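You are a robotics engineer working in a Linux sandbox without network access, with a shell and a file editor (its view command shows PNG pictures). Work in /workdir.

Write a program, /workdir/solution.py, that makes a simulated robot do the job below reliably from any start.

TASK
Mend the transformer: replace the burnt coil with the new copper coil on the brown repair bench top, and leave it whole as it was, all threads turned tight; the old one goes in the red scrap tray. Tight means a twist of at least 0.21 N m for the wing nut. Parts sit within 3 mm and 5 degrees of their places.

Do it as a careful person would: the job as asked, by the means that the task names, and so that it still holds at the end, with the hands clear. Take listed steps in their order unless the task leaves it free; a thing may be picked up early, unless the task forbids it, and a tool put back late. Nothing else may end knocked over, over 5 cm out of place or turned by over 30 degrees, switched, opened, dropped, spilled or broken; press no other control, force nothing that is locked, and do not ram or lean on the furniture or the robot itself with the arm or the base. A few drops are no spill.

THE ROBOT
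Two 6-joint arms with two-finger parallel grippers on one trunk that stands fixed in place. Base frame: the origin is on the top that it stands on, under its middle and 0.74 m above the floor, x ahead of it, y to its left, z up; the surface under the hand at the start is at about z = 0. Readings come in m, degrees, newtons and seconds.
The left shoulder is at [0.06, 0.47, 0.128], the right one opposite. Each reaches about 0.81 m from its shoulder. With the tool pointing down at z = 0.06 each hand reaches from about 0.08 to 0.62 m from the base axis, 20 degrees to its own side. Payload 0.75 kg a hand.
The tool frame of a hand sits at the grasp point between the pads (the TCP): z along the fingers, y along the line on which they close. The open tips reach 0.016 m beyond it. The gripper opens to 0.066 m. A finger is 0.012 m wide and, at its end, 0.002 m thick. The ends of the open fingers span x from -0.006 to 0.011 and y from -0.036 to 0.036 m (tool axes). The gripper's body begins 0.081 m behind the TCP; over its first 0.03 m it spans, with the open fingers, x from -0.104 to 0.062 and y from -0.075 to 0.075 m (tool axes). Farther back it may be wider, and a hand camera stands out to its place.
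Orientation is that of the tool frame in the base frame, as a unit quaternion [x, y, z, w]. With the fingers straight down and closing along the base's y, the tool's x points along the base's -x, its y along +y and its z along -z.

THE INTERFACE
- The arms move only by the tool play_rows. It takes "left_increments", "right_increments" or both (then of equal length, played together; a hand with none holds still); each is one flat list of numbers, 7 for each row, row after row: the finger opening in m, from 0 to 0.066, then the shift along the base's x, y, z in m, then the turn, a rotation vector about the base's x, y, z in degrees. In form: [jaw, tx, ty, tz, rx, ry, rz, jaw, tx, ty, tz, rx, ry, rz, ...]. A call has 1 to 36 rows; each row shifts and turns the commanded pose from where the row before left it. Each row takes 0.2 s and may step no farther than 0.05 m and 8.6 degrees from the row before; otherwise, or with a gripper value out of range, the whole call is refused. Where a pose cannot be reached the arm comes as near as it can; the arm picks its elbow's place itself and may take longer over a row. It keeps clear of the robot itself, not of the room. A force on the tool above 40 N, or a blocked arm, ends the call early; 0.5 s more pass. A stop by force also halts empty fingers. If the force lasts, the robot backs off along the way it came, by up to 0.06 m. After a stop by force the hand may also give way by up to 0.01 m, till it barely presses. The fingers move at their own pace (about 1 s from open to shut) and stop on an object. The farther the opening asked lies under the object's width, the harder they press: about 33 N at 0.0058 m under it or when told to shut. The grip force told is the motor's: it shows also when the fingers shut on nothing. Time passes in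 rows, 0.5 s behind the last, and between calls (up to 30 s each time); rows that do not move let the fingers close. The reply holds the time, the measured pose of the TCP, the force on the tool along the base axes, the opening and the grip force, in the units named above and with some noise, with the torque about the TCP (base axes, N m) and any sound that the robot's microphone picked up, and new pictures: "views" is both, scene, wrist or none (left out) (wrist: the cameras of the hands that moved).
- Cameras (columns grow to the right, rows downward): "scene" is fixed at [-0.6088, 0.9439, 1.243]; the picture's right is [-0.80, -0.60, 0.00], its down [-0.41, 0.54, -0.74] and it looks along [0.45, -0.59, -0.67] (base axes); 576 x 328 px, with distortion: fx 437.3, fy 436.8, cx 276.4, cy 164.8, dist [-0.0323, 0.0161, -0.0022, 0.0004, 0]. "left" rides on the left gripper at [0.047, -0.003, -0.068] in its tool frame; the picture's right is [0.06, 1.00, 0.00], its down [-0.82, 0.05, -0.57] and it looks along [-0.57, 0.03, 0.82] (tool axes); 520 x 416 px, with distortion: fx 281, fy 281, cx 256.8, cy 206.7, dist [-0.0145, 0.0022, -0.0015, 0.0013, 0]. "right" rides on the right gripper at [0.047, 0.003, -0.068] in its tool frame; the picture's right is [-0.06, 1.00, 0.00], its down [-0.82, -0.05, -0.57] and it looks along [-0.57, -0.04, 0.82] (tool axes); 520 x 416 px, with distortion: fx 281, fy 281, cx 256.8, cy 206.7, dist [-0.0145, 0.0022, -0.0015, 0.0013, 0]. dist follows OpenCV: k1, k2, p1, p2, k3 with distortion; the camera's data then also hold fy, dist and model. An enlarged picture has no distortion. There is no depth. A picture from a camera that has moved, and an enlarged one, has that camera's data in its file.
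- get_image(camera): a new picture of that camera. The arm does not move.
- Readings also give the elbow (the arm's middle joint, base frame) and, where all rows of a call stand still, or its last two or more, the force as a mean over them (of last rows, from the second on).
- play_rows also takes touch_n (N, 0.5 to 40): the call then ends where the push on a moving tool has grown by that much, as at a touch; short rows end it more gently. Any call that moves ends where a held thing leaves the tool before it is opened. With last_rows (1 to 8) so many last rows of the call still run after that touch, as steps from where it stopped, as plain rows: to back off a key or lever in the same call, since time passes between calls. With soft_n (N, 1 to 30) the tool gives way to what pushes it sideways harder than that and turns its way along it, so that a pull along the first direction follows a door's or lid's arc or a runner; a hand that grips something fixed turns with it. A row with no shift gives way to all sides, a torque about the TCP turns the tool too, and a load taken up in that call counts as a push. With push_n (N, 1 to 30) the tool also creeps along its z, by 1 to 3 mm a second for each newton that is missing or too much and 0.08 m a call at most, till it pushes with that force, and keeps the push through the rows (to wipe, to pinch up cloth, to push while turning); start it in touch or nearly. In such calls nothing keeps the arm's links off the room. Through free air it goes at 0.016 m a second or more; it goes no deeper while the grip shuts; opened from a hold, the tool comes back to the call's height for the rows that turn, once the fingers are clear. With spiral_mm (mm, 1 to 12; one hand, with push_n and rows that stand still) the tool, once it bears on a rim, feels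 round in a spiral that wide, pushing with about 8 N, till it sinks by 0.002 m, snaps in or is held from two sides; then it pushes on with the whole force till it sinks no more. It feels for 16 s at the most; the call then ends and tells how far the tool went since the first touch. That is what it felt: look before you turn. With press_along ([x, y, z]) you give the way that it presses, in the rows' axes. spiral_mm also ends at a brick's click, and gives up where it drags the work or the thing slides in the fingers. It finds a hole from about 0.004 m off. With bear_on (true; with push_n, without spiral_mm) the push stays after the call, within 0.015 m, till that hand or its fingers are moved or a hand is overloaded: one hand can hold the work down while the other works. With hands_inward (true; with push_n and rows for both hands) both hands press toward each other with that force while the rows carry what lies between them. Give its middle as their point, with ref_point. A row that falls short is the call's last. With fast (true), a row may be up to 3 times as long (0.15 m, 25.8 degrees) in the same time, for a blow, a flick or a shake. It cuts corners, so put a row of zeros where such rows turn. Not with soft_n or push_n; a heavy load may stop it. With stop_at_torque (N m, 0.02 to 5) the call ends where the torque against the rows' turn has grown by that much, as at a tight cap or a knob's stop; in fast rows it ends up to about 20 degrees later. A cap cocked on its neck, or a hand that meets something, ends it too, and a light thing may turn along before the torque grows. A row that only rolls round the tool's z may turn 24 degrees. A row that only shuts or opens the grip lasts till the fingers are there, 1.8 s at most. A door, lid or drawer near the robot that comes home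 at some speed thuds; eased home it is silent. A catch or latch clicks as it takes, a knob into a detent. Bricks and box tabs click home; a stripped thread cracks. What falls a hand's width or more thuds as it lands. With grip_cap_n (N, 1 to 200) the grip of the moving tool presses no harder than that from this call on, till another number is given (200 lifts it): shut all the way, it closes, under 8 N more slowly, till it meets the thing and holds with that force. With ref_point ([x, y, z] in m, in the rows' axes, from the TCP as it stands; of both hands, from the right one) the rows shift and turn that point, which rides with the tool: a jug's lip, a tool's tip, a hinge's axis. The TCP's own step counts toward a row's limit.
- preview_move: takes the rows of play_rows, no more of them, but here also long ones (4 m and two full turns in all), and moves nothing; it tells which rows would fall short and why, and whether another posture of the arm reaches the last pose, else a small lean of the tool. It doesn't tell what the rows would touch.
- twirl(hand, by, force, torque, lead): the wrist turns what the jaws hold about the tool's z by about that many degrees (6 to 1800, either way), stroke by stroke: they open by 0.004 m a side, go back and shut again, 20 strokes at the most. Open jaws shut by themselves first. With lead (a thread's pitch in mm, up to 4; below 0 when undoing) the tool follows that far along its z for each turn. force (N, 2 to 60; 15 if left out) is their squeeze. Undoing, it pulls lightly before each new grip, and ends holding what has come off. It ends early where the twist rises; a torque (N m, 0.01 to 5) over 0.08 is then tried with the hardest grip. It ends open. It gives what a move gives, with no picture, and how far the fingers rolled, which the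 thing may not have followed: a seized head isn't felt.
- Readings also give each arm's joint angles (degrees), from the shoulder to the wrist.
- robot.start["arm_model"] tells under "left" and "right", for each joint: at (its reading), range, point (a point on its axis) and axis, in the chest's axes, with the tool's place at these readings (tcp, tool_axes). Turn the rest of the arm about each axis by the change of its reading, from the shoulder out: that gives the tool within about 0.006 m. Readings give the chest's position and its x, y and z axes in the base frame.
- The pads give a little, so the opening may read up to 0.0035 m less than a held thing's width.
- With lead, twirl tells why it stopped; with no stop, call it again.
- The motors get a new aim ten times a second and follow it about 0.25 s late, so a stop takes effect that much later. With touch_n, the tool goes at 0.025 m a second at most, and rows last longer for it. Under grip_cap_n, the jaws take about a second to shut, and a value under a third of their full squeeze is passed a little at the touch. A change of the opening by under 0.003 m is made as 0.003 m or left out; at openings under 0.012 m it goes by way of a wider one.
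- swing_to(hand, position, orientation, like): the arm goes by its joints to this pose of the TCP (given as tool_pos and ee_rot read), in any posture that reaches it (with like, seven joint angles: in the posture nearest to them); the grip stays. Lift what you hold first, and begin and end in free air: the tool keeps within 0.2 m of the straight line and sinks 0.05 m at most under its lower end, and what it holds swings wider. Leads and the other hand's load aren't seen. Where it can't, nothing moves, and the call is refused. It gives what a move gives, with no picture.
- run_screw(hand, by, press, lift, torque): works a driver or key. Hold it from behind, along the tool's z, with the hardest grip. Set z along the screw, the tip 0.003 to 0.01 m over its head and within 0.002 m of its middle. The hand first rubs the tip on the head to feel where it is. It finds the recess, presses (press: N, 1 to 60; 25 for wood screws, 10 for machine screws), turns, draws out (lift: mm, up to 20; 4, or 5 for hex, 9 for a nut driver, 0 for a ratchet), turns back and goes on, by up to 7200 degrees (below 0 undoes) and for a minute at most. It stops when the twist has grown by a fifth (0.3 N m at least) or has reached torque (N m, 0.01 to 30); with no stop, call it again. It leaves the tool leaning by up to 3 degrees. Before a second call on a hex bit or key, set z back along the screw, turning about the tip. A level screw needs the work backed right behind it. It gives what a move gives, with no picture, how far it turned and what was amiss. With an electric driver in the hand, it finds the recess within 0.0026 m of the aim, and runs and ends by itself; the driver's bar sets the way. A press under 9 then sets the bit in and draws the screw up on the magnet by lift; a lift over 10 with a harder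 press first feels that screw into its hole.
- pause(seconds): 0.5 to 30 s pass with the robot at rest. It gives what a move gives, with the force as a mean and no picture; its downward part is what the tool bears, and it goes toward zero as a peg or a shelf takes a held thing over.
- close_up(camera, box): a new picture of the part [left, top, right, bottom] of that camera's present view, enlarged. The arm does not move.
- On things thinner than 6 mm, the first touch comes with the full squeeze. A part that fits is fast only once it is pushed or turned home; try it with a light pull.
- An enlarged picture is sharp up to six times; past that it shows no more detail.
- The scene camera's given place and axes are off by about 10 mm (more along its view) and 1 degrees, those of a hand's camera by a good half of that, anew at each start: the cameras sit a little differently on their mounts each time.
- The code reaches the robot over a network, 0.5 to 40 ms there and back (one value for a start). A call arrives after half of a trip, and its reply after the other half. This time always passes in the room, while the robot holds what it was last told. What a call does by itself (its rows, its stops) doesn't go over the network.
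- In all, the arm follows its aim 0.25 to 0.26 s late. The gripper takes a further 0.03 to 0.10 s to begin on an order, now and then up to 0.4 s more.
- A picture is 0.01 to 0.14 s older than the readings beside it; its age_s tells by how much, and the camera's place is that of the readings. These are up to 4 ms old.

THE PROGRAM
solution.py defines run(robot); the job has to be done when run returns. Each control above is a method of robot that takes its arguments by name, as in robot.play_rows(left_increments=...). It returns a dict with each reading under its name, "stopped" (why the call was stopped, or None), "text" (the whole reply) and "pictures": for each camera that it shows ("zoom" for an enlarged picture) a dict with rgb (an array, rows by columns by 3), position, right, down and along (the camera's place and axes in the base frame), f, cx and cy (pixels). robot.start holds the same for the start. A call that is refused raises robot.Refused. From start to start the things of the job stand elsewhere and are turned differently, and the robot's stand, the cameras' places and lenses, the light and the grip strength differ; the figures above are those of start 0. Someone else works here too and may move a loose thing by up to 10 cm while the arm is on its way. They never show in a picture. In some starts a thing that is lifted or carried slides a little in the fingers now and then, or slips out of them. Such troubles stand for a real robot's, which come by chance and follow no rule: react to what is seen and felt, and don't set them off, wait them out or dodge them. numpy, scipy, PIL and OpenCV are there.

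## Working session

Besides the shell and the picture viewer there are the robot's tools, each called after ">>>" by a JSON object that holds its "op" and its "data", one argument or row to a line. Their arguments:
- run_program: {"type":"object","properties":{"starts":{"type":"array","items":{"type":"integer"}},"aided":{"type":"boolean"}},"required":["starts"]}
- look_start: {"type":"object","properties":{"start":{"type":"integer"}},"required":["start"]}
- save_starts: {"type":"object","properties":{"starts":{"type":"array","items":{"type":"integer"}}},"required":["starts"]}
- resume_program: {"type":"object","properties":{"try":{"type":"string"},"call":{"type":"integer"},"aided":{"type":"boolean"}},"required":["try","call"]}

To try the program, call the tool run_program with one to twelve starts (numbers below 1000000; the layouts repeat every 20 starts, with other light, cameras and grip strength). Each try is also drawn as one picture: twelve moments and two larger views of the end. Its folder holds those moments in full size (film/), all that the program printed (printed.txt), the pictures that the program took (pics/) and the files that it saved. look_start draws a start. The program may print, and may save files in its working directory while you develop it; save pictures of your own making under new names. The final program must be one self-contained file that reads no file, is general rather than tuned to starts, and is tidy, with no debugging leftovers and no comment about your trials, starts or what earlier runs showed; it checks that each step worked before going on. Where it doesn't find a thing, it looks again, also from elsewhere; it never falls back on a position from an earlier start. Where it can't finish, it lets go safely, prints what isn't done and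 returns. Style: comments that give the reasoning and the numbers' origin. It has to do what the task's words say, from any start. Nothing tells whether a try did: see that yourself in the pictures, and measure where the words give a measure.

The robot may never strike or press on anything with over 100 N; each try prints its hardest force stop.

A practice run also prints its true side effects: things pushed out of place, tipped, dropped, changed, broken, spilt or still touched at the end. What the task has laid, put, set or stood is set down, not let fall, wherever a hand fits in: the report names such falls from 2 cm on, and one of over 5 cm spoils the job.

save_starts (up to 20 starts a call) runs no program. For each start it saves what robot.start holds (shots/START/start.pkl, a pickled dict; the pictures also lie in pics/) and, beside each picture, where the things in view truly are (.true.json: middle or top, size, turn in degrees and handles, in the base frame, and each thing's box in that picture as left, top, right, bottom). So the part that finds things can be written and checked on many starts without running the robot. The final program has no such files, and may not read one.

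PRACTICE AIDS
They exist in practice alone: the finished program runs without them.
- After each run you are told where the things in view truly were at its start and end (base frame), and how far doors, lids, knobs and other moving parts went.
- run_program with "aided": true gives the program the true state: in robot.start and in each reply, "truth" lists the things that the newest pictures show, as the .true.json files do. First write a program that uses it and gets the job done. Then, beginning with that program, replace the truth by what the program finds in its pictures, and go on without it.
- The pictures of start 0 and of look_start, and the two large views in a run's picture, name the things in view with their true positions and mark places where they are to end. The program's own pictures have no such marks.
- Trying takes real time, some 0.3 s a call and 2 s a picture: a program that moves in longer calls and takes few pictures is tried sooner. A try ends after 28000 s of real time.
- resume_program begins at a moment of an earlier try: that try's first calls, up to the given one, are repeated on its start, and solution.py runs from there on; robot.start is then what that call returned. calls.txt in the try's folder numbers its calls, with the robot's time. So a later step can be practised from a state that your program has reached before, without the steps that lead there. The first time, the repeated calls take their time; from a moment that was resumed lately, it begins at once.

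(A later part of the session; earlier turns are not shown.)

```bash
cd /workdir; cat dev/p4_cell.py; cat dev/devhead.py; cat dev/exp_job.py; cat dev/exp_slip.py
```

```text
# ---------------------------------------------------------------- calibration

class Hand(Arm):
    """An arm whose true pose is kept known through its camera."""

    SPREAD = np.r_[np.array([1.0, 0.8, 0.8, 2.5, 1.5, 2.5]) * DEG, [5 * MM] * 3, [0.6 * DEG] * 3,
                   np.array([0.5, 0.5, 0.8]) * MM, [0.2 * DEG] * 3]

    REACH = 0.592

    def __init__(self, cell, side, first):
        super().__init__(cell, side)
        self.sign = np.sign(self.shoulder[1])
        self.own = slice(first, first + 18)
        picture = cell.robot.start['pictures'][side]
        self.lens = picture['f'], np.array([picture['cx'], picture['cy']]), np.array(picture['rgb'].shape[1::-1])
        self.mount = inv(self.T) @ View(picture).T
        self.seen_from = self.T
        self.held, self.brown = None, None

    def fading(self, T):
        d = gap(self.seen_from, T)
        return np.exp(-np.linalg.norm(d[:3]) / 0.15 - np.linalg.norm(d[3:]) / (120 * DEG))

    def tool(self, state=None):
        e = (self.cell.state if state is None else state)[self.own]
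        return moved(self.fk(self.q + e[:6]), e[12:] * self.fading(self.T))

    def eye(self, state=None):
        """The camera in the tool's frame."""
        return moved(self.mount, (self.cell.state if state is None else state)[self.own][6:12])

    def reading_for(self, T):
        e = self.cell.state[self.own]
        azimuth, _, twist = self.polar(T)
        was = self.polar(self.T)
        q = self.q + e[:6]
        q[0] += wrap(azimuth - was[0]) * np.sign(self.axes[0, 2])
        q[5] += (twist - was[2]) * np.sign(self.axes[5, 2])
        return self.fk(self.ik(moved(T, -e[12:] * self.fading(T)), q) - e[:6])

    def aim(self, poses, **options):
        stopped = super().aim(poses, **options)
        if stopped and self.held:
            # What slips out is missed half a second late: two or three rows back.
            here = np.argmin([np.abs(gap(T, self.T) * [1, 1, 1, 0.1, 0.1, 0.1]).max() for T in poses])
            self.check_grip(gap(poses[here], poses[max(here - 2, 0)])[:3])
        return stopped

    def check_grip(self, back=0.0):
        if self.width < self.jaw + 2 * MM or self.squeeze < 8:
            note(self.cell, 'GRIP', self.width, self.squeeze)  #dev
            part = self.held
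            part.T = shifted(self.tool() @ part.in_hand, back)
            self.hold(None)
            self.jaw = OPEN
            raise Missing(part)

    def reaches(self, poses):
        """Whether the arm can go through these poses, within its limits and clear of the robot."""
        route = [self.command] + [self.reading_for(T) for T in poses]
        rows = np.concatenate([np.r_[self.jaw, gap(a, b) / ROW_UNITS] for a, b in zip(route, route[1:])])
        return 'every row is in reach' in self.cell.call('preview_move', **{self.side + '_increments': rows.tolist()})['text']

    def can_work_at(self, T):
        """Whether the arm can get to T, with 12 mm to spare toward its own shoulder and 4 mm downward."""
        return self.reaches(self.route(shifted(T, 12 * MM * self.inward(T) - 4 * MM * UP), 0.22, True)[1:] + [T])

    def move(self, *stations, **options):
        return self.go(*[self.reading_for(T) for T in stations], **options)

    def place(self, T, step=0.012, **options):
        """Bring the tool to T exactly. Returns why it was stopped, if it was."""
        d = gap(self.tool(), T)
        far = np.linalg.norm(d[:3]) > 4 * MM or np.linalg.norm(d[3:]) > 2 * DEG
        return (far and self.move(T, step=step)) or self.settle(self.reading_for(T), **options)

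    def route(self, T, height, round_about=False):
        """Up to the given height, round the shoulder on an arc that keeps off the mast, and down to T."""
        start = self.tool()
        (a0, r0, t0), (a1, r1, t1) = self.polar(start), self.polar(T)
        z0, z1 = max(start[2, 3], height), max(T[2, 3], height)
        # High up, the wrist has some 20 degrees of lean left; more is taken up on the way down.
        leans = [rotvec(inv(down(0, heading_of(S))) @ S) for S in (start, T)]
        l0, l1 = (lean / max(1, np.linalg.norm(lean) / (20 * DEG)) for lean in leans)

        def station(s, radius, least):
            azimuth = a0 + s * wrap(a1 - a0)
            p = [*(self.shoulder[:2] + radius * np.array([np.cos(azimuth), np.sin(azimuth)])), z0 + s * (z1 - z0)]
            S = down(p, azimuth + t0 + s * (t1 - t0)) @ pose(R=rot(l0 + s * (l1 - l0)))
            while self.stretch(S) > self.REACH and S[2, 3] > least + 5 * MM:
                S = shifted(S, -5 * MM * UP)
            return S

        arc = (0.24, 0.3) if round_about or abs(wrap(a1 - a0)) > 15 * DEG else (0.0, 1.0)
        n = int(max(abs(t1 - t0) / (30 * DEG), abs(wrap(a1 - a0)) / (10 * DEG))) + 1
        low = min(start[2, 3], T[2, 3])
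        stations = ([station(0, r0, start[2, 3])] + [station(s, np.clip(r0 + s * (r1 - r0), *arc), low) for s in np.arange(n + 1) / n]
                    + [station(1, r1, T[2, 3]), T])
        keep = [start]
        for S in stations:
            if np.abs(gap(keep[-1], S)).max() > 2 * MM or S is T:
                keep.append(S)
        return keep

    def grip(self, width, **options):
        return self.rows([np.r_[width, np.zeros(6)]] * 2, **options)

    def look(self, point=None, times=2.0, whole=True):
        """New pictures: the whole view and, if a point is given, the part around it, enlarged."""
        self.cell.age(self)
        views = []
        if whole:
            views.append(View(self.cell.call('get_image', camera=self.side)['pictures'][self.side]))
        if point is not None:
            f, centre, size = self.lens
            C = apply(inv(self.tool() @ self.eye()), point)
            half = size / times / 2
            middle = np.clip(f * C[:2] / max(C[2], 0.01) + centre, half, size - half)
            box = [float(x) for x in np.r_[middle - half, middle + half]]
            views.append(View(self.cell.call('close_up', camera=self.side, box=box)['pictures']['zoom']))
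        return self.posed(views)

    def inspect(self, part, T):
        """Pictures of a part at T. Of a long one, the far end tells where it lies along its length."""
        if part.shape is TRAY:
            return self.look()
        if not part.long:
            return self.look(apply(T, part.centre), 3.0 if part.shape is NUT else 1.5)
        ends = apply(T, [[end * (part.size[0] / 2 - 0.008), 0, part.size[2]] for end in (-1, 1)])
        return self.look(min(ends, key=lambda end: end @ self.tool()[:3, 0]), 4.0)

    def posed(self, views, load=True):
        cover = Shape().add(finger_shape(self.width), self.tool(), edges=False)
        if load and self.held is not None:
            cover.add(self.held.shape, self.tool() @ self.held.in_hand, edges=False)
        for view in views:
            view.T, view.cover, view.brown = self.tool() @ self.eye(), cover, self.brown or view.brown
        return views

    def learn_mount(self, views):
        fingers = finger_shape(self.width)
        fingers.solids = []
        for view in views:
            view.T, view.cover = self.eye(), Shape()
        fit = self.cell.learn(fingers, views, lambda state: inv(self.eye(state)), np.zeros(3), 0.6)
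        self.posed(views)
        return fit

    def learn_pose(self, views, without=None, least=0.45):
        cell = self.cell
        shape = cell.assembly(without)
        if without is not None:
            shape.add(without.shape, without.fitted, edges=without.shape is CHANNEL and not without.moved)
        fit = cell.learn(shape, views,
                         lambda state: inv(self.tool(state) @ self.eye(state)) @ cell.core(state),
                         self.tool()[:3, 3], least)
        self.posed(views)
        return fit

    def learn_load(self, views):
        """Fit the held part in the hand: it can slide and swivel only in the plane of the pads."""
        part = self.held
        self.posed(views, load=False)
        tool, tips = self.tool(), np.array([0, 0, 0.012])
        across = max(*part.in_hand[:3, :2].T, *-part.in_hand[:3, :2].T, key=lambda axis: axis[1])
        guess = pose(tips, rot(np.cross(across, [0, 1, 0]))) @ pose(-tips) @ part.in_hand
        guess[1, 3] = 0
        # A nut, held by its wing tips alone, can also twist about its own axis.
        axes = block_diag(tool[:3, :3], tool[:3, :3] @ np.c_[np.cross([0, 1, 0], guess[:3, 2]), [0, 1, 0], guess[:3, 2]])
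        fits = []
        for wide in (1, 3):
            spread = wide * np.r_[np.array([3.0, 0.4, 2.5]) * MM, np.array([0.4, 4.0, part.twists]) * DEG]
            fits.append(part.fit(views, tool @ guess, axes * spread ** 2 @ axes.T, apply(tool, tips)))
            if fits[-1].match >= part.least + 0.1:
                break
        fit = max(fits, key=lambda f: f.match)
        fit.good = fit.match >= part.least - 0.05
        if fit.good:
            part.in_hand = inv(tool) @ fit.T
        self.posed(views)
        return fit

    def hold(self, part):
        self.held, self.weight = part, part.weight if part else 0.0


class Part:
    play = 1 * MM
    moved = False

    def __init__(self, name, shape, seat, size, opening=0, tips=0, entry=0, weight=0.0):
        self.name, self.shape, self.seat, self.weight = name, shape, seat, weight
        self.size = np.array(size) * MM
        self.opening, self.tips, self.entry = opening * MM, tips * MM, entry * MM
        self.least, self.twists = (0.35, 8.0) if shape is NUT else (0.45, 0.6)
        self.long = shape in (BAR, CHANNEL)
        self.fitted = seat
        self.T = None
        self.in_hand = None
        self.missed, self.detours = [], 0

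    def fit(self, views, guess, spread, pivot=None, **swarm):
        """Lay the part on the views. A long one's sides match anywhere along it, so an end has to match too."""
        fit = Fit(self.shape, views, guess, spread, pivot).search(**swarm)
        if self.long and fit.match >= self.least:
            ends = self.shape.only(np.abs(self.shape.edges[:, 3]) < 0.5)
            slid = max((fit.T @ at(x) for x in range(-90, 91)), key=lambda T: evidence(ends, views[:1], T))
            if np.linalg.norm(gap(slid, fit.T)[:3]) > 3 * MM:
                other = Fit(self.shape, views, slid, spread, pivot).search(**swarm)
                fit = max(fit, other, key=lambda f: 3 * f.match + evidence(ends, views, f.T))
            fit.match *= evidence(ends, views, fit.T) > 0.25
        return fit

    def grip(self, lean=0.0):
        """The tool's pose in the part's frame."""
        return down([0, 0, self.tips], 0) @ pose(R=rot([0, -lean, 0])) @ pose([-PAD * (self.shape is not NUT), 0, -TIPS])

    def working_grips(self):
        """The grips with which the part can be fitted, and what each costs."""
        for lean in np.arange(-20, 21, 5) * DEG if self.shape is COIL else [0.0]:
            for turn in (np.eye(4), HALF_TURN):
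                yield turn @ self.grip(lean), (lean / (12 * DEG)) ** 2

    def makeshift_grips(self):
        """Grips from all round, good enough to bring the part to a better place or nearer to upright."""
        waist, beyond, turns, most = {COIL: (26, 3, [0, 90], 180), NUT: (11.3, 4, [-20, -10, 0, 10, 20], 180),
                                      BAR: (8, 3, [0], 30), CHANNEL: (6.5, 3, [0], 30)}[self.shape]
        for turn in turns + [turn + 180 for turn in turns]:
            for lean in np.arange(-most, most + 1, 5) * DEG:
                yield (down(UP * waist * MM, turn * DEG) @ pose(R=rot([0, lean, 0])) @ pose([-PAD, 0, beyond * MM - TIPS]),
                       (np.sin(2 * turn * DEG) / 0.7) ** 2)

    @property
    def centre(self):
        return UP * self.size[2] / 2

    @property
    def corners(self):
        return np.array([(x, y, z) for x, y in CORNERS for z in (0, 2)]) * self.size / 2

    def lying(self, turn):
        """The part turned by this rotation vector, its middle over the origin and its lowest point at zero."""
        R = rot(turn)
        return pose([*-(R @ self.centre)[:2], -(self.shape.edges[:, :3] @ R[2]).min()], R)

    def rests(self):
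        """The ways in which the part can lie on a level top, upright first."""
        turns = {COIL: [(0, 90), (0, -90), (90, 0), (-90, 0), (180, 0)], NUT: [(0, 90), (0, -90), (180, 0)],
                 BAR: [(90, 0)], CHANNEL: [(180, 0)], TRAY: []}[self.shape]
        return [self.lying(np.radians([*turn, 0])) for turn in [(0, 0)] + turns]

    def landing(self, grip):
        """The most upright way to set the part down from this grip: its pose as it touches, and once it rests.

        The hand can lean 42 degrees before its camera meets the bench, and 22 more are made
        up by the part, which falls back on its base from well beyond that.
        """
        axis = grip[:3, 1] * [1, 1, 0] / np.hypot(*grip[:2, 1])
        lean = np.arctan2(np.cross(UP, grip[:3, 2]) @ axis, -grip[2, 2])
        rest = np.sign(lean) * np.ceil((abs(lean) - 64 * DEG) / (np.pi / 2)) * np.pi / 2
        return self.lying(axis * np.clip(rest, lean - 42 * DEG, lean + 42 * DEG)), self.lying(axis * rest)

    def footprint(self, margin=0.0):
        """Points some 2 cm apart all over the part's underside, widened by the margin."""
        return grid(0.02, *[(-half, half) for half in self.size[:2] / 2 + margin], (0, 0))


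class Cell:
    def __init__(self, robot):
        self.robot = robot
        self.hands = Hand(self, 'left', 0), Hand(self, 'right', 18)
        self.state = np.zeros(42)
        self.doubt = np.diag(np.r_[Hand.SPREAD, Hand.SPREAD, np.ones(6)] ** 2)
        self.core_guess = None
        self.bench = Bench()
        self.nuts = [Part(name + ' wing nut', NUT, at(x, 0, NUT_Z, np.pi / 2), (13, 33, 17), 44, 4.5, STUD_TOP, 0.1)
                     for name, x in (('right', STUD_X), ('left', -STUD_X))]
        self.channel = Part('clamp channel', CHANNEL, at(0, 0, CHANNEL_Z), (200, 35, 11), 50, 3.5, STUD_TOP - 8, 1.5)
        self.bar = Part('laminated bar', BAR, at(0, 0, BAR_Z), (160, 28, 16), 40, 5, SLEEVE_TOP, 3.0)
        *self.coils, self.new = (Part('coil', COIL, at(x, 0, COIL_Z), (46, 52, 52), 66, 36, LEG_TOP, 1.5) for x in (-55, 0, 55, 0))
        self.new.name, self.new.fitted, self.burnt = 'new coil', None, None
        self.tray = Part('scrap tray', TRAY, None, (150, 120, 30))
        self.parts = [*self.nuts, self.channel, self.bar, *self.coils, self.new, self.tray]

    def call(self, name, **arguments):
        reply = getattr(self.robot, name)(**arguments)
        if 'left_tool_pos' in reply:
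            for hand in self.hands:
                hand.read(reply)
            self.clock = reply['clock']
        return reply

    def core(self, state=None):
        return moved(self.core_guess, (self.state if state is None else state)[36:])

    def reset_core(self, T):
        """Start afresh from a sighting of the transformer at T, which may be some centimetres off."""
        self.core_guess, self.state[36:] = level(T), 0
        self.doubt[36:], self.doubt[:, 36:] = 0, 0
        self.doubt[36:, 36:] = np.diag(np.r_[25 * MM, 25 * MM, 1 * MM, 0.15 * DEG, 0.15 * DEG, 4 * DEG] ** 2)

    def assembly(self, without=None):
        s = Shape().add(CORE)
        if self.bar.fitted is None:
            for x in (-55, 0, 55):
                s.add(LEG, at(x))
        for part in self.parts:
            if part.fitted is not None and part is not without:
                s.add(part.shape, part.fitted, edges=part.shape is not NUT and not part.moved)
        return s

    def age(self, hand):
        keep = np.ones(42)
        rest = slice(hand.own.start + 12, hand.own.stop)
        keep[rest] = 0.95 * hand.fading(hand.T)
        fresh = np.zeros(42)
        fresh[rest] = (1 - keep[rest] ** 2) * Hand.SPREAD[12:] ** 2
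        fresh[[36, 37, 41]] = (0.15 * MM) ** 2, (0.15 * MM) ** 2, (0.05 * DEG) ** 2
        self.state = self.state * keep
        self.doubt = self.doubt * np.outer(keep, keep) + np.diag(fresh)
        hand.seen_from = hand.T

    def learn(self, shape, views, in_camera, pivot, least):
        """Fit a shape whose pose in the camera's frame follows from the state, and update that."""
        camera = views[0].T
        guess = camera @ in_camera(self.state)

        def offset(state):
            D = camera @ in_camera(state) @ inv(guess)
            return np.r_[apply(D, pivot) - pivot, rotvec(D)]

        def slopes(state):
            x = offset(state)
            return x, np.array([offset(state + 1e-5 * e) - x for e in np.eye(42)]).T / 1e-5

        x, G = slopes(self.state)
        spread = 2 * G @ self.doubt @ G.T + np.diag(np.r_[[0.7 * MM] * 3, [0.3 * DEG] * 3] ** 2)
        fit = Fit(shape, views[:1], guess, spread, pivot).search()
        if len(views) > 1:
            fit.views = views
            fit.refine()
        fit.good = fit.match >= least and fit.count >= 40
        if fit.good:
            total = np.linalg.inv(fit.cov)
            floor = np.linalg.inv(np.eye(6) + (total - fit.weight) @ np.diag(np.r_[[0.05 * MM] * 3, [0.04 * DEG] * 3] ** 2))
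            H, b = floor @ (total - fit.weight), floor @ total @ fit.x
            before, weight = self.state, np.linalg.inv(self.doubt)
            for k in range(3):
                if k:
                    x, G = slopes(self.state)
                self.doubt = np.linalg.inv(weight + G.T @ H @ G)
                self.state = self.state + self.doubt @ (G.T @ (b - H @ x) - weight @ (self.state - before))
        return fit


import sys,pickle,os,io,time,gzip; sys.path.insert(0,'/workdir/dev')
from logwrap import Logged
np.set_printoptions(precision=2,suppress=True,linewidth=200)
def draw(view,items,k=1):
    im=cv2.resize(view.rgb[:,:,::-1],None,fx=k,fy=k,interpolation=cv2.INTER_CUBIC)
    for i,(shape,T) in enumerate(items):
        P,D=view.outline(shape,T,most=300)
        for u in view.project(apply(T,P)): cv2.circle(im,tuple(np.round(((u+0.5)*k-0.5)*16).astype(int)),10,[(255,0,0),(0,255,0),(255,0,255),(0,255,255)][i%4],-1,cv2.LINE_AA,4)
    return im
def mmdeg(x): return np.r_[x[:3]/MM,x[3:]/DEG]
def snap(c,name,point,times=6):
    v=c.sv; half=v.size/times/2; m=np.clip(v.project(point),half,v.size-half)
    r=c.call('close_up',camera='scene',box=[float(x) for x in np.r_[m-half,m+half]]); cv2.imwrite(name+'.jpg',r['pictures']['zoom']['rgb'][:,:,::-1])
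def truth(c,name):
    r=c.call('get_image',camera='scene')
    return [(t['centre'],t['yaw'],t['tilt']) for t in r['truth'] if t['name']==name]
class _P(pickle.Pickler):
    def persistent_id(s,o):
        if isinstance(o,Logged): return 'robot'
        if isinstance(o,(Shape,type)) or type(o).__name__=='function':
            for k,v in globals().items():
                if v is o and not k.startswith('_') and (isinstance(o,Shape) or getattr(o,'__module__',None)==Cell.__module__): return k
class _U(pickle.Unpickler):
    def persistent_load(s,k): return s.robot if k=='robot' else globals()[k]
def checkpoint(c,name):
    c.ncalls=c.robot.base+len(c.robot.log)-1
    room,c.bench.room=c.bench.room,None
    with gzip.open('ck_%s.pkl'%name,'wb') as f: _P(f).dump(c)
    c.bench.room=room
    note(c,'== checkpoint',name,'call',c.ncalls)
def restore(robot,path):
    u=_U(gzip.open(path,'rb')); u.robot=robot; c=u.load(); robot.base=c.ncalls; return c
def note(c,*a):
    with open('notes.txt','a') as f: print('[%d %.0f]'%(c.robot.base+len(c.robot.log)-1,c.clock),*a,file=f)
def keep(c,name,views,items,hand=None):
    n=c.robot.base+len(c.robot.log)-1
    items=[(s if any(s is x for x in (COIL,NUT,CHANNEL,BAR,TRAY)) else (c.bar.fitted is None,[(p.shape,p.fitted) for p in c.parts if p.fitted is not None]),T) for s,T in items]
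    if hand is not None and hand.held is not None: items=items+[(hand.held.shape,hand.tool()@hand.held.in_hand)]
    with open('v%04d_%s.pkl'%(n,name),'wb') as f: _P(f).dump(([(cv2.imencode('.jpg',v.rgb,[cv2.IMWRITE_JPEG_QUALITY,93,cv2.IMWRITE_JPEG_SAMPLING_FACTOR,cv2.IMWRITE_JPEG_SAMPLING_FACTOR_444])[1],v.f,v.c,v.T,v.cover.solids[:4],v.brown) for v in views],items, hand and (hand.tool(),hand.width)))

RESUME=None
STOP=None
def run(robot):
    import traceback
    robot=Logged(robot)
    if RESUME: c=restore(robot,RESUME)
    else:
        c=Job(robot); c.sv=View(robot.start['pictures']['scene']); c.step=0; c.clock=0
    try:
        for k,step in enumerate(c.steps()):
            if k<c.step: continue
            c.persist(*step[1:]); c.step+=1; checkpoint(c,'%02d'%k)
            if k==STOP: break
        print('done',c.step)
    except Exception as e:
        print('step',c.step,repr(e)); note(c,traceback.format_exc())
    finally:
        robot.save()

def run(robot):
    import traceback
    robot=Logged(robot)
    c=Job(robot); c.sv=View(robot.start['pictures']['scene']); c.step=0; c.clock=0
    rng=np.random.default_rng(int(abs(robot.start['left_tool_pos'][0])*1e4)+int(robot.start['pictures']['left']['rgb'].sum()))
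    plain=Hand.aim; st=dict(step=-1,busy=False,left=None)
    def aim(self,poses,**o):
        part=self.held
        if part is None or part.shape is NUT or st['busy'] or st['step']==c.step: return plain(self,poses,**o)
        if st['left'] is None: st['left']=rng.uniform(0,1)*(1.8 if c.step<7 else 2.2)
        last=self.command
        for k,T in enumerate(poses):
            S=shifted(self.tool(),T[:3,3]-self.command[:3,3])@part.in_hand
            low=apply(S,part.corners)[:,2].min()-(0.08 if c.above_core(S[:3,3],0.02) else 0)
            st['left']-=np.linalg.norm(gap(last,T)[:3])/(0.2 if low<0.06 else 0.7)+np.linalg.norm(gap(last,T)[3:])/8+1/300
            last=T
            if st['left']<0:
                st.update(busy=True,step=c.step,left=None)
                try:
                    plain(self,poses[:k+1],**o)
                    S=self.tool()@part.in_hand
                    note(c,'DROP',part.name,'core frame',mmdeg(gap(np.eye(4),inv(c.core())@S)))
                    self.grip(min(self.width+0.008,OPEN)); c.call('pause',seconds=0.5)
                finally: st['busy']=False
                self.check_grip()
        return plain(self,poses,**o)
    Hand.aim=aim
    try:
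        for k,step in enumerate(c.steps()):
            st['left']=None
            c.persist(*step[1:]); c.step+=1; checkpoint(c,'%02d'%k)
            if k==9: break
        print('done',c.step)
    except Exception as e:
        print('step',c.step,repr(e)); note(c,traceback.format_exc())
    finally:
        robot.save()
```

```bash
cd /workdir; sed -n 1,450p dev/p5_job.py
```

```text
# ---------------------------------------------------------------- planning

PITCH = 1 * MM
SAFE = 0.135


def excess(x):
    return np.maximum(x, 0) ** 2


def outside(P, T, size):
    """How far the points P lie outside a box that stands on the pose T."""
    out = np.abs(apply(inv(T), P) - UP * size[2] / 2) - size / 2
    return np.linalg.norm(np.maximum(out, 0), axis=-1) + np.minimum(out.max(-1), 0)


class Planner(Cell):
    def where(self, part):
        return part.T if part.fitted is None else self.core() @ part.fitted

    def distance(self, P, without=None):
        """How far the points P are from the transformer, the tray and all parts but the given one."""
        room = np.ones(P.shape[:-1])
        if self.core_guess is None:
            return room
        for x, size in ((0, (200, 84, 4.5)), (0, (160, 49, COIL_Z)), (0, (132, 28, LEG_TOP)),
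                        (-STUD_X, (10, 10, STUD_TOP)), (STUD_X, (10, 10, STUD_TOP))):
            room = np.minimum(room, outside(P, self.core() @ at(x), np.array(size) * MM))
        for part in self.parts:
            T = self.where(part)
            if part is not without and T is not None:
                distance = outside(P, T, part.size)
                if part is self.tray:
                    distance = np.maximum(distance, -outside(P, T @ at(0, 0, 4), np.array([144, 114, 500]) * MM))
                room = np.minimum(room, distance)
        return room

    def clearance(self, P, without=None):
        """How far the points P are from everything on the bench but the given part."""
        return np.minimum(self.bench.clearance(P), self.distance(P, without))

    def crowding(self, poses, points, want, without=None):
        """A cost for each pose: 1 where the points riding on it lack 1 cm of the wanted room, 4 for 2 cm."""
        poses = np.array(poses)
        P = points @ poses[:, :3, :3].transpose(0, 2, 1) + poses[:, None, :3, 3]
        return excess((want - self.clearance(P, without).min(1)) / 0.01)

    @staticmethod
    def strain(hand, T):
        """A cost for a stretched or folded arm and a twisted wrist, once the tool is lifted from T."""
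        _, radius, twist = hand.polar(T)
        outward = T[:2, 2] @ (T[:2, 3] - hand.shoulder[:2]) / radius
        return excess(np.array([(hand.stretch(pose([*T[:2, 3], 0.19], T)) - 0.555) / 0.02, (0.22 - radius) / 0.05,
                                (abs(twist) - 70 * DEG) / (50 * DEG), (abs(twist) - 150 * DEG) / (3 * DEG),
                                (outward - 0.3) / 0.08])).sum()

    @staticmethod
    def stoop(T):
        """A cost for a tool that leans so far that the hand's body nears the bench."""
        points = hand_points(OPEN)
        body = apply(T, points[points[:, 2] < -0.04])
        return excess((0.018 - body[:, 2].min()) / 0.005) + excess((tilt_of(T) - 45 * DEG) / DEG) + 1e4 * (T[2, 2] > 0)

    def effort(self, hand, part, T):
        """The cost of having the tool at T to take or to leave the part."""
        P = apply(T, hand_points(part.opening, 10))
        known, mapped = self.distance(P, part).min(), self.bench.clearance(P).min()
        # The map errs by a centimetre on the safe side, but what is known to be in the way is in the way.
        return (excess((0.02 - min(known, mapped)) / 0.01) + excess(-mapped / 0.002) + excess((0.005 - known) / 0.0006)
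                + self.strain(hand, T) + self.stoop(T))

    def best_way(self, hand, part, T, grip):
        """The cost and the pose of the part at T or at T after half a turn, whichever is better with this grip."""
        # Every part looks the same both ways round; still, one that was in before had better go back as it was.
        penalty = 8.0 if part.shape in (BAR, CHANNEL) else 0.0
        ways = [(self.effort(hand, part, S @ grip) + extra, S) for S, extra in ((T, 0.0), (T @ HALF_TURN, penalty))]
        return min(ways, key=lambda way: way[0])

    @staticmethod
    def facing(hand, T, relative, twist):
        """T or T after half a turn, whichever gives the wrist more nearly this twist."""
        return min(T, T @ HALF_TURN, key=lambda S: abs(hand.polar(S @ relative)[2] - twist))

    def grip_pose(self, hand, nut, twist):
        return self.facing(hand, self.where(nut), nut.grip(), twist) @ nut.grip()

    def plan_grip(self, part, goal=None):
        """The hand and the grip that best take a part to the goal, and whether it has to be laid down on the way."""
        T, options = self.where(part), []
        for hand in self.hands:
            parking = self.parking(hand, part, part.grip())[0][0]
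            onward = [(grip, cost + (parking if goal is None else self.best_way(hand, part, goal, grip)[0]))
                      for grip, cost in part.working_grips()]
            options += [(cost + excess((tilt_of(T) - 20 * DEG) / (5 * DEG)) + 1e4 * (T[2, 2] < 0), hand, grip, False) for grip, cost in onward]
            detour = 15 + parking + min(cost for _, cost in onward)
            for grip, cost in part.makeshift_grips() if part.fitted is None else []:
                if (T @ grip)[2, 2] < -0.65:
                    touch, rest = part.landing(grip)
                    cost += (detour + 8 * (1 + part.detours) * (1 - rest[2, 2]) + (tilt_of(inv(rest) @ touch) / (20 * DEG)) ** 2 + self.stoop(touch @ grip)
                             + (tilt_of(T @ grip) / (35 * DEG)) ** 2 + ((T @ grip)[2, 1] / (0.15 if part.shape is NUT else 0.4)) ** 2)
                    options.append((cost, hand, grip, True))
        costs = [cost + self.effort(hand, part, T @ grip) + 10 * sum(np.abs(T @ grip - S).max() < 0.15 for S in part.missed)
                 for cost, hand, grip, _ in options]
        for k in np.argsort(costs)[:60]:
            _, hand, grip, makeshift = options[k]
            if costs[k] > 200:
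                break
            self.use(hand)
            if hand.can_work_at(T @ grip):
                note(self, 'plan', part.name, '#%d %.1f' % (np.sum(np.array(costs) < costs[k]), costs[k]), hand.side, 'MAKESHIFT' * makeshift, 'twist %.0f tilt %.0f lean %.0f across %.0f' % (hand.polar(T @ grip)[2] / DEG, tilt_of(T @ grip) / DEG, np.arccos(-grip[2, 2]) / DEG, heading_of(grip) / DEG), 'others', [round(float(min([c for c, o in zip(costs, options) if o[1] is h and o[3] == m], default=-1)), 1) for m in (0, 1) for h in self.hands])  #dev
                return hand, grip, makeshift
        note(self, 'NO PLAN', np.sort(costs)[:8])  #dev
        raise Failed('no hand can get at the %s' % part.name)

    def parking(self, hand, part, grip):
        """The costs and the poses of the best free places on the bench where this hand can lay the part."""
        touch, rest = part.landing(grip)
        tool, spots, costs = touch @ grip, [], []
        for twist in np.arange(-100, 101, 25) * DEG:
            turn = twist - heading_of(tool)
            # A tool that leans away from the shoulder straightens the wrist; so would the next grip on a lying part.
            awkward = 0.3 * twist ** 2 + excess((rz(turn)[0] @ np.c_[tool[:3, 2], -rest[:3, 2]] - 0.1) / 0.15).sum()
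            for azimuth in np.arange(-95, 96, 4) * DEG - hand.sign * np.pi / 2:
                R = rz(azimuth + turn)
                for radius in np.arange(0.22, 0.47, 0.02):
                    p = [*(hand.shoulder[:2] + radius * np.array([np.cos(azimuth), np.sin(azimuth)])), 0]
                    spots.append(pose(p, R))
                    costs.append(awkward + excess((0.28 - radius) / 0.1))
        # The nearer the transformer, the better the hand knows its own place.
        spots = np.array(spots)
        costs += np.linalg.norm(spots[:, :3, 3] - self.core()[:3, 3], axis=1) / 0.4
        costs += self.crowding(spots, part.footprint(), 0.045, part)
        best = np.argsort(costs)[:1500]
        spots, costs = spots[best], costs[best] + self.crowding(spots[best], apply(tool, hand_points(part.opening)), 0.035, part)
        return [(costs[k], spots[k]) for k in np.argsort(costs)[:40]]

    def fly(self, hand, T, height):
        """Bring the tool to T, no lower on the way than the height, and higher where things stand in it."""
        points = hand_points(max(hand.width, hand.jaw))
        if hand.held:
            points = np.vstack([points, apply(hand.held.in_hand, np.vstack([hand.held.footprint(), hand.held.corners]))])

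        def cost(route):
            poses = [moved(A, gap(A, B) * s) for A, B in zip(route[1:-2], route[2:-1])
                     for s in np.linspace(0, 1, 2 + int(np.linalg.norm(gap(A, B)[:3]) / 0.03))] + route[1:2]
            length = sum(np.linalg.norm(gap(A, B)[:3]) for A, B in zip(route, route[1:]))
            return self.crowding(poses, points, 0.02).max() + max(S[2, 3] for S in route) / 0.1 + length / 2

        for _ in range(3):
            routes = sorted((hand.route(T, height + extra, round_about) for round_about in (False, True)
                             for extra in np.arange(0, max(0.37 - height, 0.01), 0.03)), key=cost)
            route = next((route for route in routes if cost(route) < cost(routes[0]) + 3 and hand.reaches(route[1:])), routes[0])
            note(self, ' fly %s #%d top %.3f cost %.1f' % (hand.side, [r is route for r in routes].index(True), max(S[2, 3] for S in route), cost(route) - max(S[2, 3] for S in route) / 0.1))  #dev
            stopped = hand.move(*route[1:])
            if hand.held:
                hand.check_grip()
            if not stopped or (stopped == SHORT and np.linalg.norm(gap(hand.tool(), T)[:3]) < 0.03):
                return
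            note(self, 'STOPPED', stopped)  #dev
            hand.move(shifted(hand.tool(), 0.03 * (hand.inward(hand.tool()) + UP)))
            height = max(height, hand.tool()[2, 3]) + 0.02
        raise Failed('the way of the %s hand is blocked' % hand.side)

    def rest(self, hand):
        T = down([0.14, hand.sign * 0.28, 0.24], -hand.sign * 75 * DEG)
        if np.linalg.norm(gap(hand.tool(), T)[:3]) > 0.075:
            self.fly(hand, T, 0.2)

    def use(self, hand):
        """Only one hand works at a time; the other waits on its own side."""
        for other in self.hands:
            if other is not hand:
                self.rest(other)


# ---------------------------------------------------------------- looking

class Scout(Planner):
    def sketch(self):
        """The transformer's main outlines, enough for a first search."""
        s = Shape().box((-100, 100), (-42, 42), (0, 4.5), edges='t')
        if self.channel.fitted is not None:
            return s.box((-80, 80), (-26, 26), (4.5, 78), edges='').box((-100, 100), (-17.5, 17.5), (88, 99), edges='t')
        return s.box((-78, 78), (-26, 26), (4.5, 78), edges='t')

    def find_core(self):
        """Look from both sides until two pictures agree on it, which the leaflet's drawings cannot make them do."""
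        sightings = []
        for x, turn in ((0.16, 88), (0.22, 110), (0.1, 65), (0.28, 85), (0.05, 95), (0.16, 40)):
            fresh = []
            for hand in self.hands:
                self.fly(hand, down([x, hand.sign * 0.26, 0.31 + 0.045 * bool(hand.held)], -hand.sign * turn * DEG), 0.31)
                view = hand.look()[0]
                hand.brown = hand.brown or (view.wood[0], 0.05)
                spread = np.r_[8 * MM, 8 * MM, 15 * MM, 4 * DEG, 4 * DEG, 5 * DEG]
                fits = [Fit(self.assembly(), [view], T, spread, apply(T, UP * 0.06)).search() for T in hunt(self.sketch(), view)]
                fit = max(fits, key=lambda f: f.match, default=None)
                note(self, 'sighting', hand.side, [(round(f.match, 2), f.T[:2, 3].round(3).tolist()) for f in fits])  #dev
                keep(self, 'sight', [view], [(self.assembly(), fit.T)] if fit else [])  #dev
                if fit and fit.match > 0.54:
                    fresh.append((fit, hand, view))
                    sightings.append(fit)
            for fit, _, _ in sorted(fresh, key=lambda sighting: -sighting[0].match):
                if sum(np.linalg.norm(gap(fit.T, other.T)[:2]) < 0.06 for other in sightings) >= 2:
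                    before = at(0, turn=-np.pi / 2) if self.core_guess is None else self.core()
                    self.reset_core(fit.T if fit.T[:3, 0] @ before[:3, 0] > 0 else fit.T @ HALF_TURN)
                    for _, hand, view in sorted(fresh, key=lambda sighting: -sighting[0].match):
                        g = hand.learn_pose([view], least=0.55)
                        note(self, 'learnt', g.match, mmdeg(g.x), mmdeg(gap(np.eye(4), self.core())))  #dev
                    return
        raise Failed('the transformer is nowhere to be seen')

    def calibrate(self, hand):
        """Three views of the transformer teach the hand its errors. Returns them."""
        self.use(hand)
        end = np.sign(apply(inv(self.core()), hand.shoulder)[0])
        heading, mounted, good = hand.polar(self.core() @ at(end * 136))[0], False, []
        for x, z, twist in ((136, 200, 0), (86, 170, 80), (86, 170, -80), (110, 190, 40), (110, 190, -40)):
            hand.move(*hand.route(down(apply(self.core(), at(end * x, 0, z)[:3, 3]), heading + twist * DEG), z * MM)[1:])
            views = hand.look()
            if not mounted:
                for side in (-1, 1):
                    views += hand.look(apply(hand.tool(), [0, side * 0.04, 0]), 2, whole=False)
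                f = hand.learn_mount(views)
                mounted = f.good
                note(self, 'mount', f.match, mmdeg(f.x))  #dev
            g = hand.learn_pose(views[:1], least=0.5)
            note(self, 'pose', g.match, mmdeg(g.x))  #dev
            keep(self, 'cal', views[:1], [(self.assembly(), self.core())])  #dev
            if g.good:
                good.append(views[0])
            elif not good:
                break
            if mounted and len(good) >= 3:
                return good
        raise Lost()

    def scan(self, hand):
        """Views of the hand's half of the bench, from above everything on it."""
        self.use(hand)
        z = 0.31 + 0.045 * bool(hand.held)
        for x, y, twists in ((0.31, 0.2, (90, 135)), (0.17, 0.25, (135, 45, -45, -135)), (-0.1, 0.25, (-135, -45, 45, 135))):
            p = [x, hand.sign * y, z]
            for twist in twists:
                self.fly(hand, down(p, hand.polar(pose(p))[0] - hand.sign * twist * DEG), z)
                yield hand.look()[0]

    def circle(self, part, place):
        """Whole views all round a place, from as low as the hand can turn there, and those that suit the part."""
        hand = min(self.hands, key=lambda hand: hand.polar(pose(place))[1])
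        self.use(hand)
        azimuth, radius, _ = hand.polar(pose(place))
        p = hand.shoulder[:2] + np.clip(radius, 0.24, 0.46) * np.array([np.cos(azimuth), np.sin(azimuth)])
        looks = []
        for twist in np.array([0, 75, -75]) * DEG:
            poses = [down([*p, z + 0.045 * bool(hand.held)], azimuth + twist) for z in (0.18, 0.21, 0.24, 0.27, 0.3, 0.33)]
            self.fly(hand, poses[self.crowding(poses, hand_points(OPEN), 0.02).argmin()], 0.18)
            looks.append(hand.look(place if part.shape is NUT else None, 3.0))
            if self.above_core(place, 0.08):
                hand.learn_pose(looks[-1], least=0.55)
        return [look[0] for look in looks], [look[-1] for look in looks]

    def above_core(self, point, margin=0.0):
        return bool(np.all(np.abs(apply(inv(self.core()), point)[:2]) < np.array([0.1, 0.028]) + margin))

    def credible(self, part, T, view):
        """Whether the part can be what the view shows at T: borne by something, of its colour, and no other part."""
        centre = apply(T, part.centre)
        lowest = apply(T, part.shape.edges[:, :3])[:, 2].min()
        if self.above_core(centre) != (lowest > 0.015):
            return False
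        if any(other is not part and other.shape is part.shape and self.where(other) is not None
               and np.linalg.norm(apply(self.where(other), other.centre) - centre) < 0.025 for other in self.parts):
            return False
        if part is self.tray:
            return view.tint(apply(T, 0.5 * part.footprint()))[0] > 0.2
        if part.shape is COIL and self.upset([view], T):
            return False
        if part is self.new and tilt_of(T) > 45 * DEG:
            return view.tint(apply(T, np.outer([12, 19, 26, 33, 40], UP) * MM) + UP * 0.022)[0] > 0.15
        if part is self.new:
            _, yellow, bright = view.tint(apply(T if T[2, 2] > 0 else T @ END_FOR_END, FLANGE))
            return bright > 0.1 and yellow < 0.1
        return True

    @staticmethod
    def upset(views, T, margin=0.0):
        """Whether a coil seen at T has its pins at the other end. Pins match by 0.55 or more, no pins by 0.3 or less."""
        return evidence(PINS, views, T @ END_FOR_END, 0.4) > evidence(PINS, views, T, 0.4) + margin

    def spot(self, part, views, starts, slant=1.5 * DEG):
        """The best pose of the part that two views agree on, which no drawing of it can make them do."""
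        found = []
        for view in views:
            for T in starts(view):
                spread = np.r_[6 * MM, 6 * MM, 4 * MM, slant, slant, 8 * DEG]
                fit = part.fit([view], T, spread, apply(T, part.centre), number=600, keep=2)
                if fit.match < part.least + 0.15 or fit.count < 20 or not self.credible(part, fit.T, view):
                    continue
                centre = apply(fit.T, part.centre)
                others = [other for other in views if other is not view and other.sample(other.regions[0], centre[None])[0]]
                others.sort(key=lambda other: np.linalg.norm(other.T[:3, 3] - centre))
                spread[3:] = min(slant, 4 * DEG), min(slant, 4 * DEG), 4 * DEG
                checks = [Fit(part.shape, [other], fit.T, spread, centre).search(600, 2) for other in others[:4]]
                second = max((check.match for check in checks if check.count >= 20), default=0.0)
                note(self, '   spot', part.name, '%.2f n%d' % (fit.match, fit.count), mmdeg(gap(np.eye(4), fit.T)), np.array([check.match for check in checks]))  #dev
                if second > part.least + 0.12:
                    sunk = -apply(fit.T, part.shape.edges[:, :3])[:, 2].min()
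                    found.append((fit.match + second - excess((sunk - 5 * MM) / 0.02), fit.T))
            if found and max(score for score, _ in found) > 1.55:
                break
        return max(found, key=lambda pair: pair[0])[1] if found else None

    def strangers(self, views):
        """Places where the views show something on bench that was bare and should be in plain sight."""
        P = Bench.CORNER + np.stack(np.indices((225, 275, 1)), -1)[:, :, 0] * 0.004 + UP * 3 * MM
        votes = 0
        for view in views:
            odd, bare = view.cluttered(P)
            sight = P[odd] + np.linspace(0, 0.8, 20)[:, None, None] * (view.T[:3, 3] - P[odd])
            odd[odd] = self.clearance(sight).min(0) > 6 * MM
            votes = votes + odd - 1.0 * bare
        labels, n = ndimage.label(votes >= 2)
        return [P[labels == k].mean(0) for k in range(1, n + 1) if np.sum(labels == k) >= 4]

    def survey(self):
        """Map the bench, tell the burnt coil by its dark flange, and find the tray and the new coil."""
        views, shades = [], []
        for hand in self.hands:
            close = self.calibrate(hand)
            for view in close:
                strips = [apply(self.where(coil), FLANGE[np.abs(FLANGE[:, 1]) > 0.02]) for coil in self.coils]
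                strips = [P[view.sample(view.regions[0], P) & ~Shape().add(CHANNEL, self.where(self.channel)).hides(view.T[:3, 3], P)]
                          for P in strips]
                shades.append([view.tint(P)[2] if len(P) else np.nan for P in strips])
            views += close[:1] + list(self.scan(hand))
        shades = np.ma.median(np.ma.masked_invalid(shades), 0).filled(np.inf)
        self.burnt = self.coils[shades.argmin()]
        self.burnt.name, self.new.seat = 'burnt coil', self.burnt.seat
        note(self, 'shades', shades)  #dev
        for view in views:
            self.bench.carve(view)
        self.bench.forget(self.core(), np.array([0.2, 0.084]))
        for part in (self.tray, self.new):
            T = self.spot(part, views, lambda view: hunt(part.shape, view, keep=3))
            if T is None:
                self.locate(part, self.core())
            else:
                part.T = level(T)
            self.bench.forget(part.T, part.size)
            note(self, 'found', part.name, mmdeg(gap(np.eye(4), part.T)))  #dev

    def perched(self, part, views, near):
        """The pose of a part that has fallen from near into its seat or, at any slant, on the transformer's top."""
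        for view in views:
            view.cover = Shape().add(view.cover).add(self.assembly(), self.core(), edges=False)
        if part.long:
            top, steps, turns = 88, [(0, 0), (0, 18), (0, -18)], [(roll, 0) for roll in (0, 30, -30, 60, -60, 90, -90)]
        else:
            top, steps = 70, [(0, 0), (25, 0), (-25, 0)]
            turns = [(0, 0)] + [(a * turn, b * turn) for turn in (25, 55, 90) for a, b in ((0, 1), (0, -1), (1, 0), (-1, 0))]
        guesses = [self.core() @ part.seat] + [level(near) @ at(*step, top) @ part.lying(np.radians([*turn, 0]))
                                               for step in steps for turn in turns]
        axes = np.kron(np.eye(2), level(near)[:3, :3])
        spread = np.r_[9 * MM, 9 * MM, 8 * MM, 13 * DEG, 4 * DEG if part.long else 13 * DEG, 6 * DEG]
        match, found = 0.55, None
        for T in guesses:
            fit = Fit(part.shape, views, T, axes * spread ** 2 @ axes.T, apply(T, part.centre)).search()
            if fit.match > match and fit.count > 500 and any(self.credible(part, fit.T, view) for view in views):
                match, found = fit.match, fit.T
                note(self, '   perched %.2f n%d' % (fit.match, fit.count), mmdeg(gap(np.eye(4), inv(self.core()) @ fit.T)))  #dev
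            if match > 0.7:
                break
        return found

    def search(self, part, near):
        """Look round the pose near for the part, lying any way up on the transformer or on the bench."""
        on_core = part is not self.tray and self.above_core(near[:3, 3], 0.08)
        # Only a nut is small enough to lie flat anywhere on the transformer.
        heights = [0.0, part.seat[2, 3]] if on_core and part.shape is NUT else [0.0]
        place = np.r_[near[:2, 3], heights[-1] * self.above_core(near[:3, 3])]
        wide, close = self.circle(part, place)

        def starts(view):
            if heights[-1]:
                yield self.core() @ part.seat
            for rest in part.rests():
                for z in heights:
                    yield from hunt(part.shape, view, shifted(rest, UP * z), 2, (place, 0.045 if part.shape is NUT else 0.13))

        T = self.perched(part, close, near) if on_core and part.shape is not NUT else None
        if T is None:
            T = self.spot(part, close, starts, 1.5 * DEG if part is self.tray else 8 * DEG)
        keep(self, 'search', close, [] if T is None else [(part.shape, T)])  #dev
        return T, wide

    def locate(self, part, near):
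        """Find a part again: where it was, where something new lies round there, and then all over the bench."""
        part.T = part.fitted = None
        T, views = self.search(part, near)
        for hand in [None, *sorted(self.hands, key=lambda hand: hand.polar(near)[1])]:
            if T is None and hand:
                views = list(self.scan(hand))
                T = self.spot(part, views, lambda view: hunt(part.shape, view, keep=3)) if part.shape is not NUT else None
            if T is None:
                places = sorted(self.strangers(views), key=lambda p: np.linalg.norm(p - near[:3, 3]))[:3]
                note(self, 'strangers', [p.round(3).tolist() for p in places])  #dev
                T = next((T for T, _ in (self.search(part, pose(p, near)) for p in places) if T is not None), None)
        if T is None:
            raise Failed('the %s is nowhere to be seen' % part.name)
        part.T = T if T[:3, 0] @ near[:3, 0] > 0 else T @ HALF_TURN
        if part.seat is not None:
            off = inv(self.core() @ part.seat) @ part.T
            if np.hypot(*off[:2, 3]) < 4 * MM and off[2, 2] > np.cos(10 * DEG):
                part.fitted, part.T = part.seat @ off, None
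        note(self, 'LOCATED', part.name, part.fitted is not None, mmdeg(gap(np.eye(4), self.where(part))), 'was', mmdeg(gap(np.eye(4), near)))  #dev

    def see_core(self, hand, views, without=None):
        fit = hand.learn_pose(views, without)
        note(self, '   core %.2f n%d' % (fit.match, fit.count), mmdeg(fit.x))  #dev
        if not fit.good and fit.count >= 40:
            keep(self, 'badcore', views, [(self.assembly(), self.core())])  #dev
            raise Lost()

    def see(self, hand, part):
        """Look at a part where it is thought to be and correct its pose."""
        views = hand.inspect(part, self.where(part))
        if part.fitted is None:
            slant = 1.2 * DEG + 0.1 * min(np.arccos(part.T[2, 2]) + tilt_of(hand.T), 50 * DEG)
            spread = np.r_[7 * MM, 7 * MM, 4 * MM, slant, slant, 6 * DEG]
        else:
            self.see_core(hand, views, without=part)
            spread = np.r_[1 * MM, 1 * MM, 1.5 * MM, 0.5 * DEG, 0.5 * DEG, 1 * DEG]
            for view in views:
                view.cover = Shape().add(view.cover).add(self.assembly(without=part), self.core(), edges=False)
        tries = [(0, 1), (0, 0.3)]
        if part.shape is NUT:
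            # A nut need not have followed the fingers.
            views, spread[5] = views[1:], 10 * DEG
            tries += [(turn, 1) for turn in (25, -25, 50, -50, 75, -75)]
        fits = []
        for turn, share in tries:
            fits.append(part.fit(views, self.where(part) @ at(0, turn=turn * DEG), share * spread))
            if fits[-1].match > 0.55:
                break
        fit = max(fits, key=lambda f: f.match)
        note(self, '   see %s %.2f n%d (%d)' % (part.name, fit.match, fit.count, len(fits)), mmdeg(fit.x), *([] if part.fitted is None else ['off seat', mmdeg(gap(part.seat, inv(self.core()) @ fit.T))]))  #dev
        keep(self, 'see', views, [(part.shape, fit.T)] + ([] if part.fitted is None else [(self.assembly(part), self.core())]))  #dev
```

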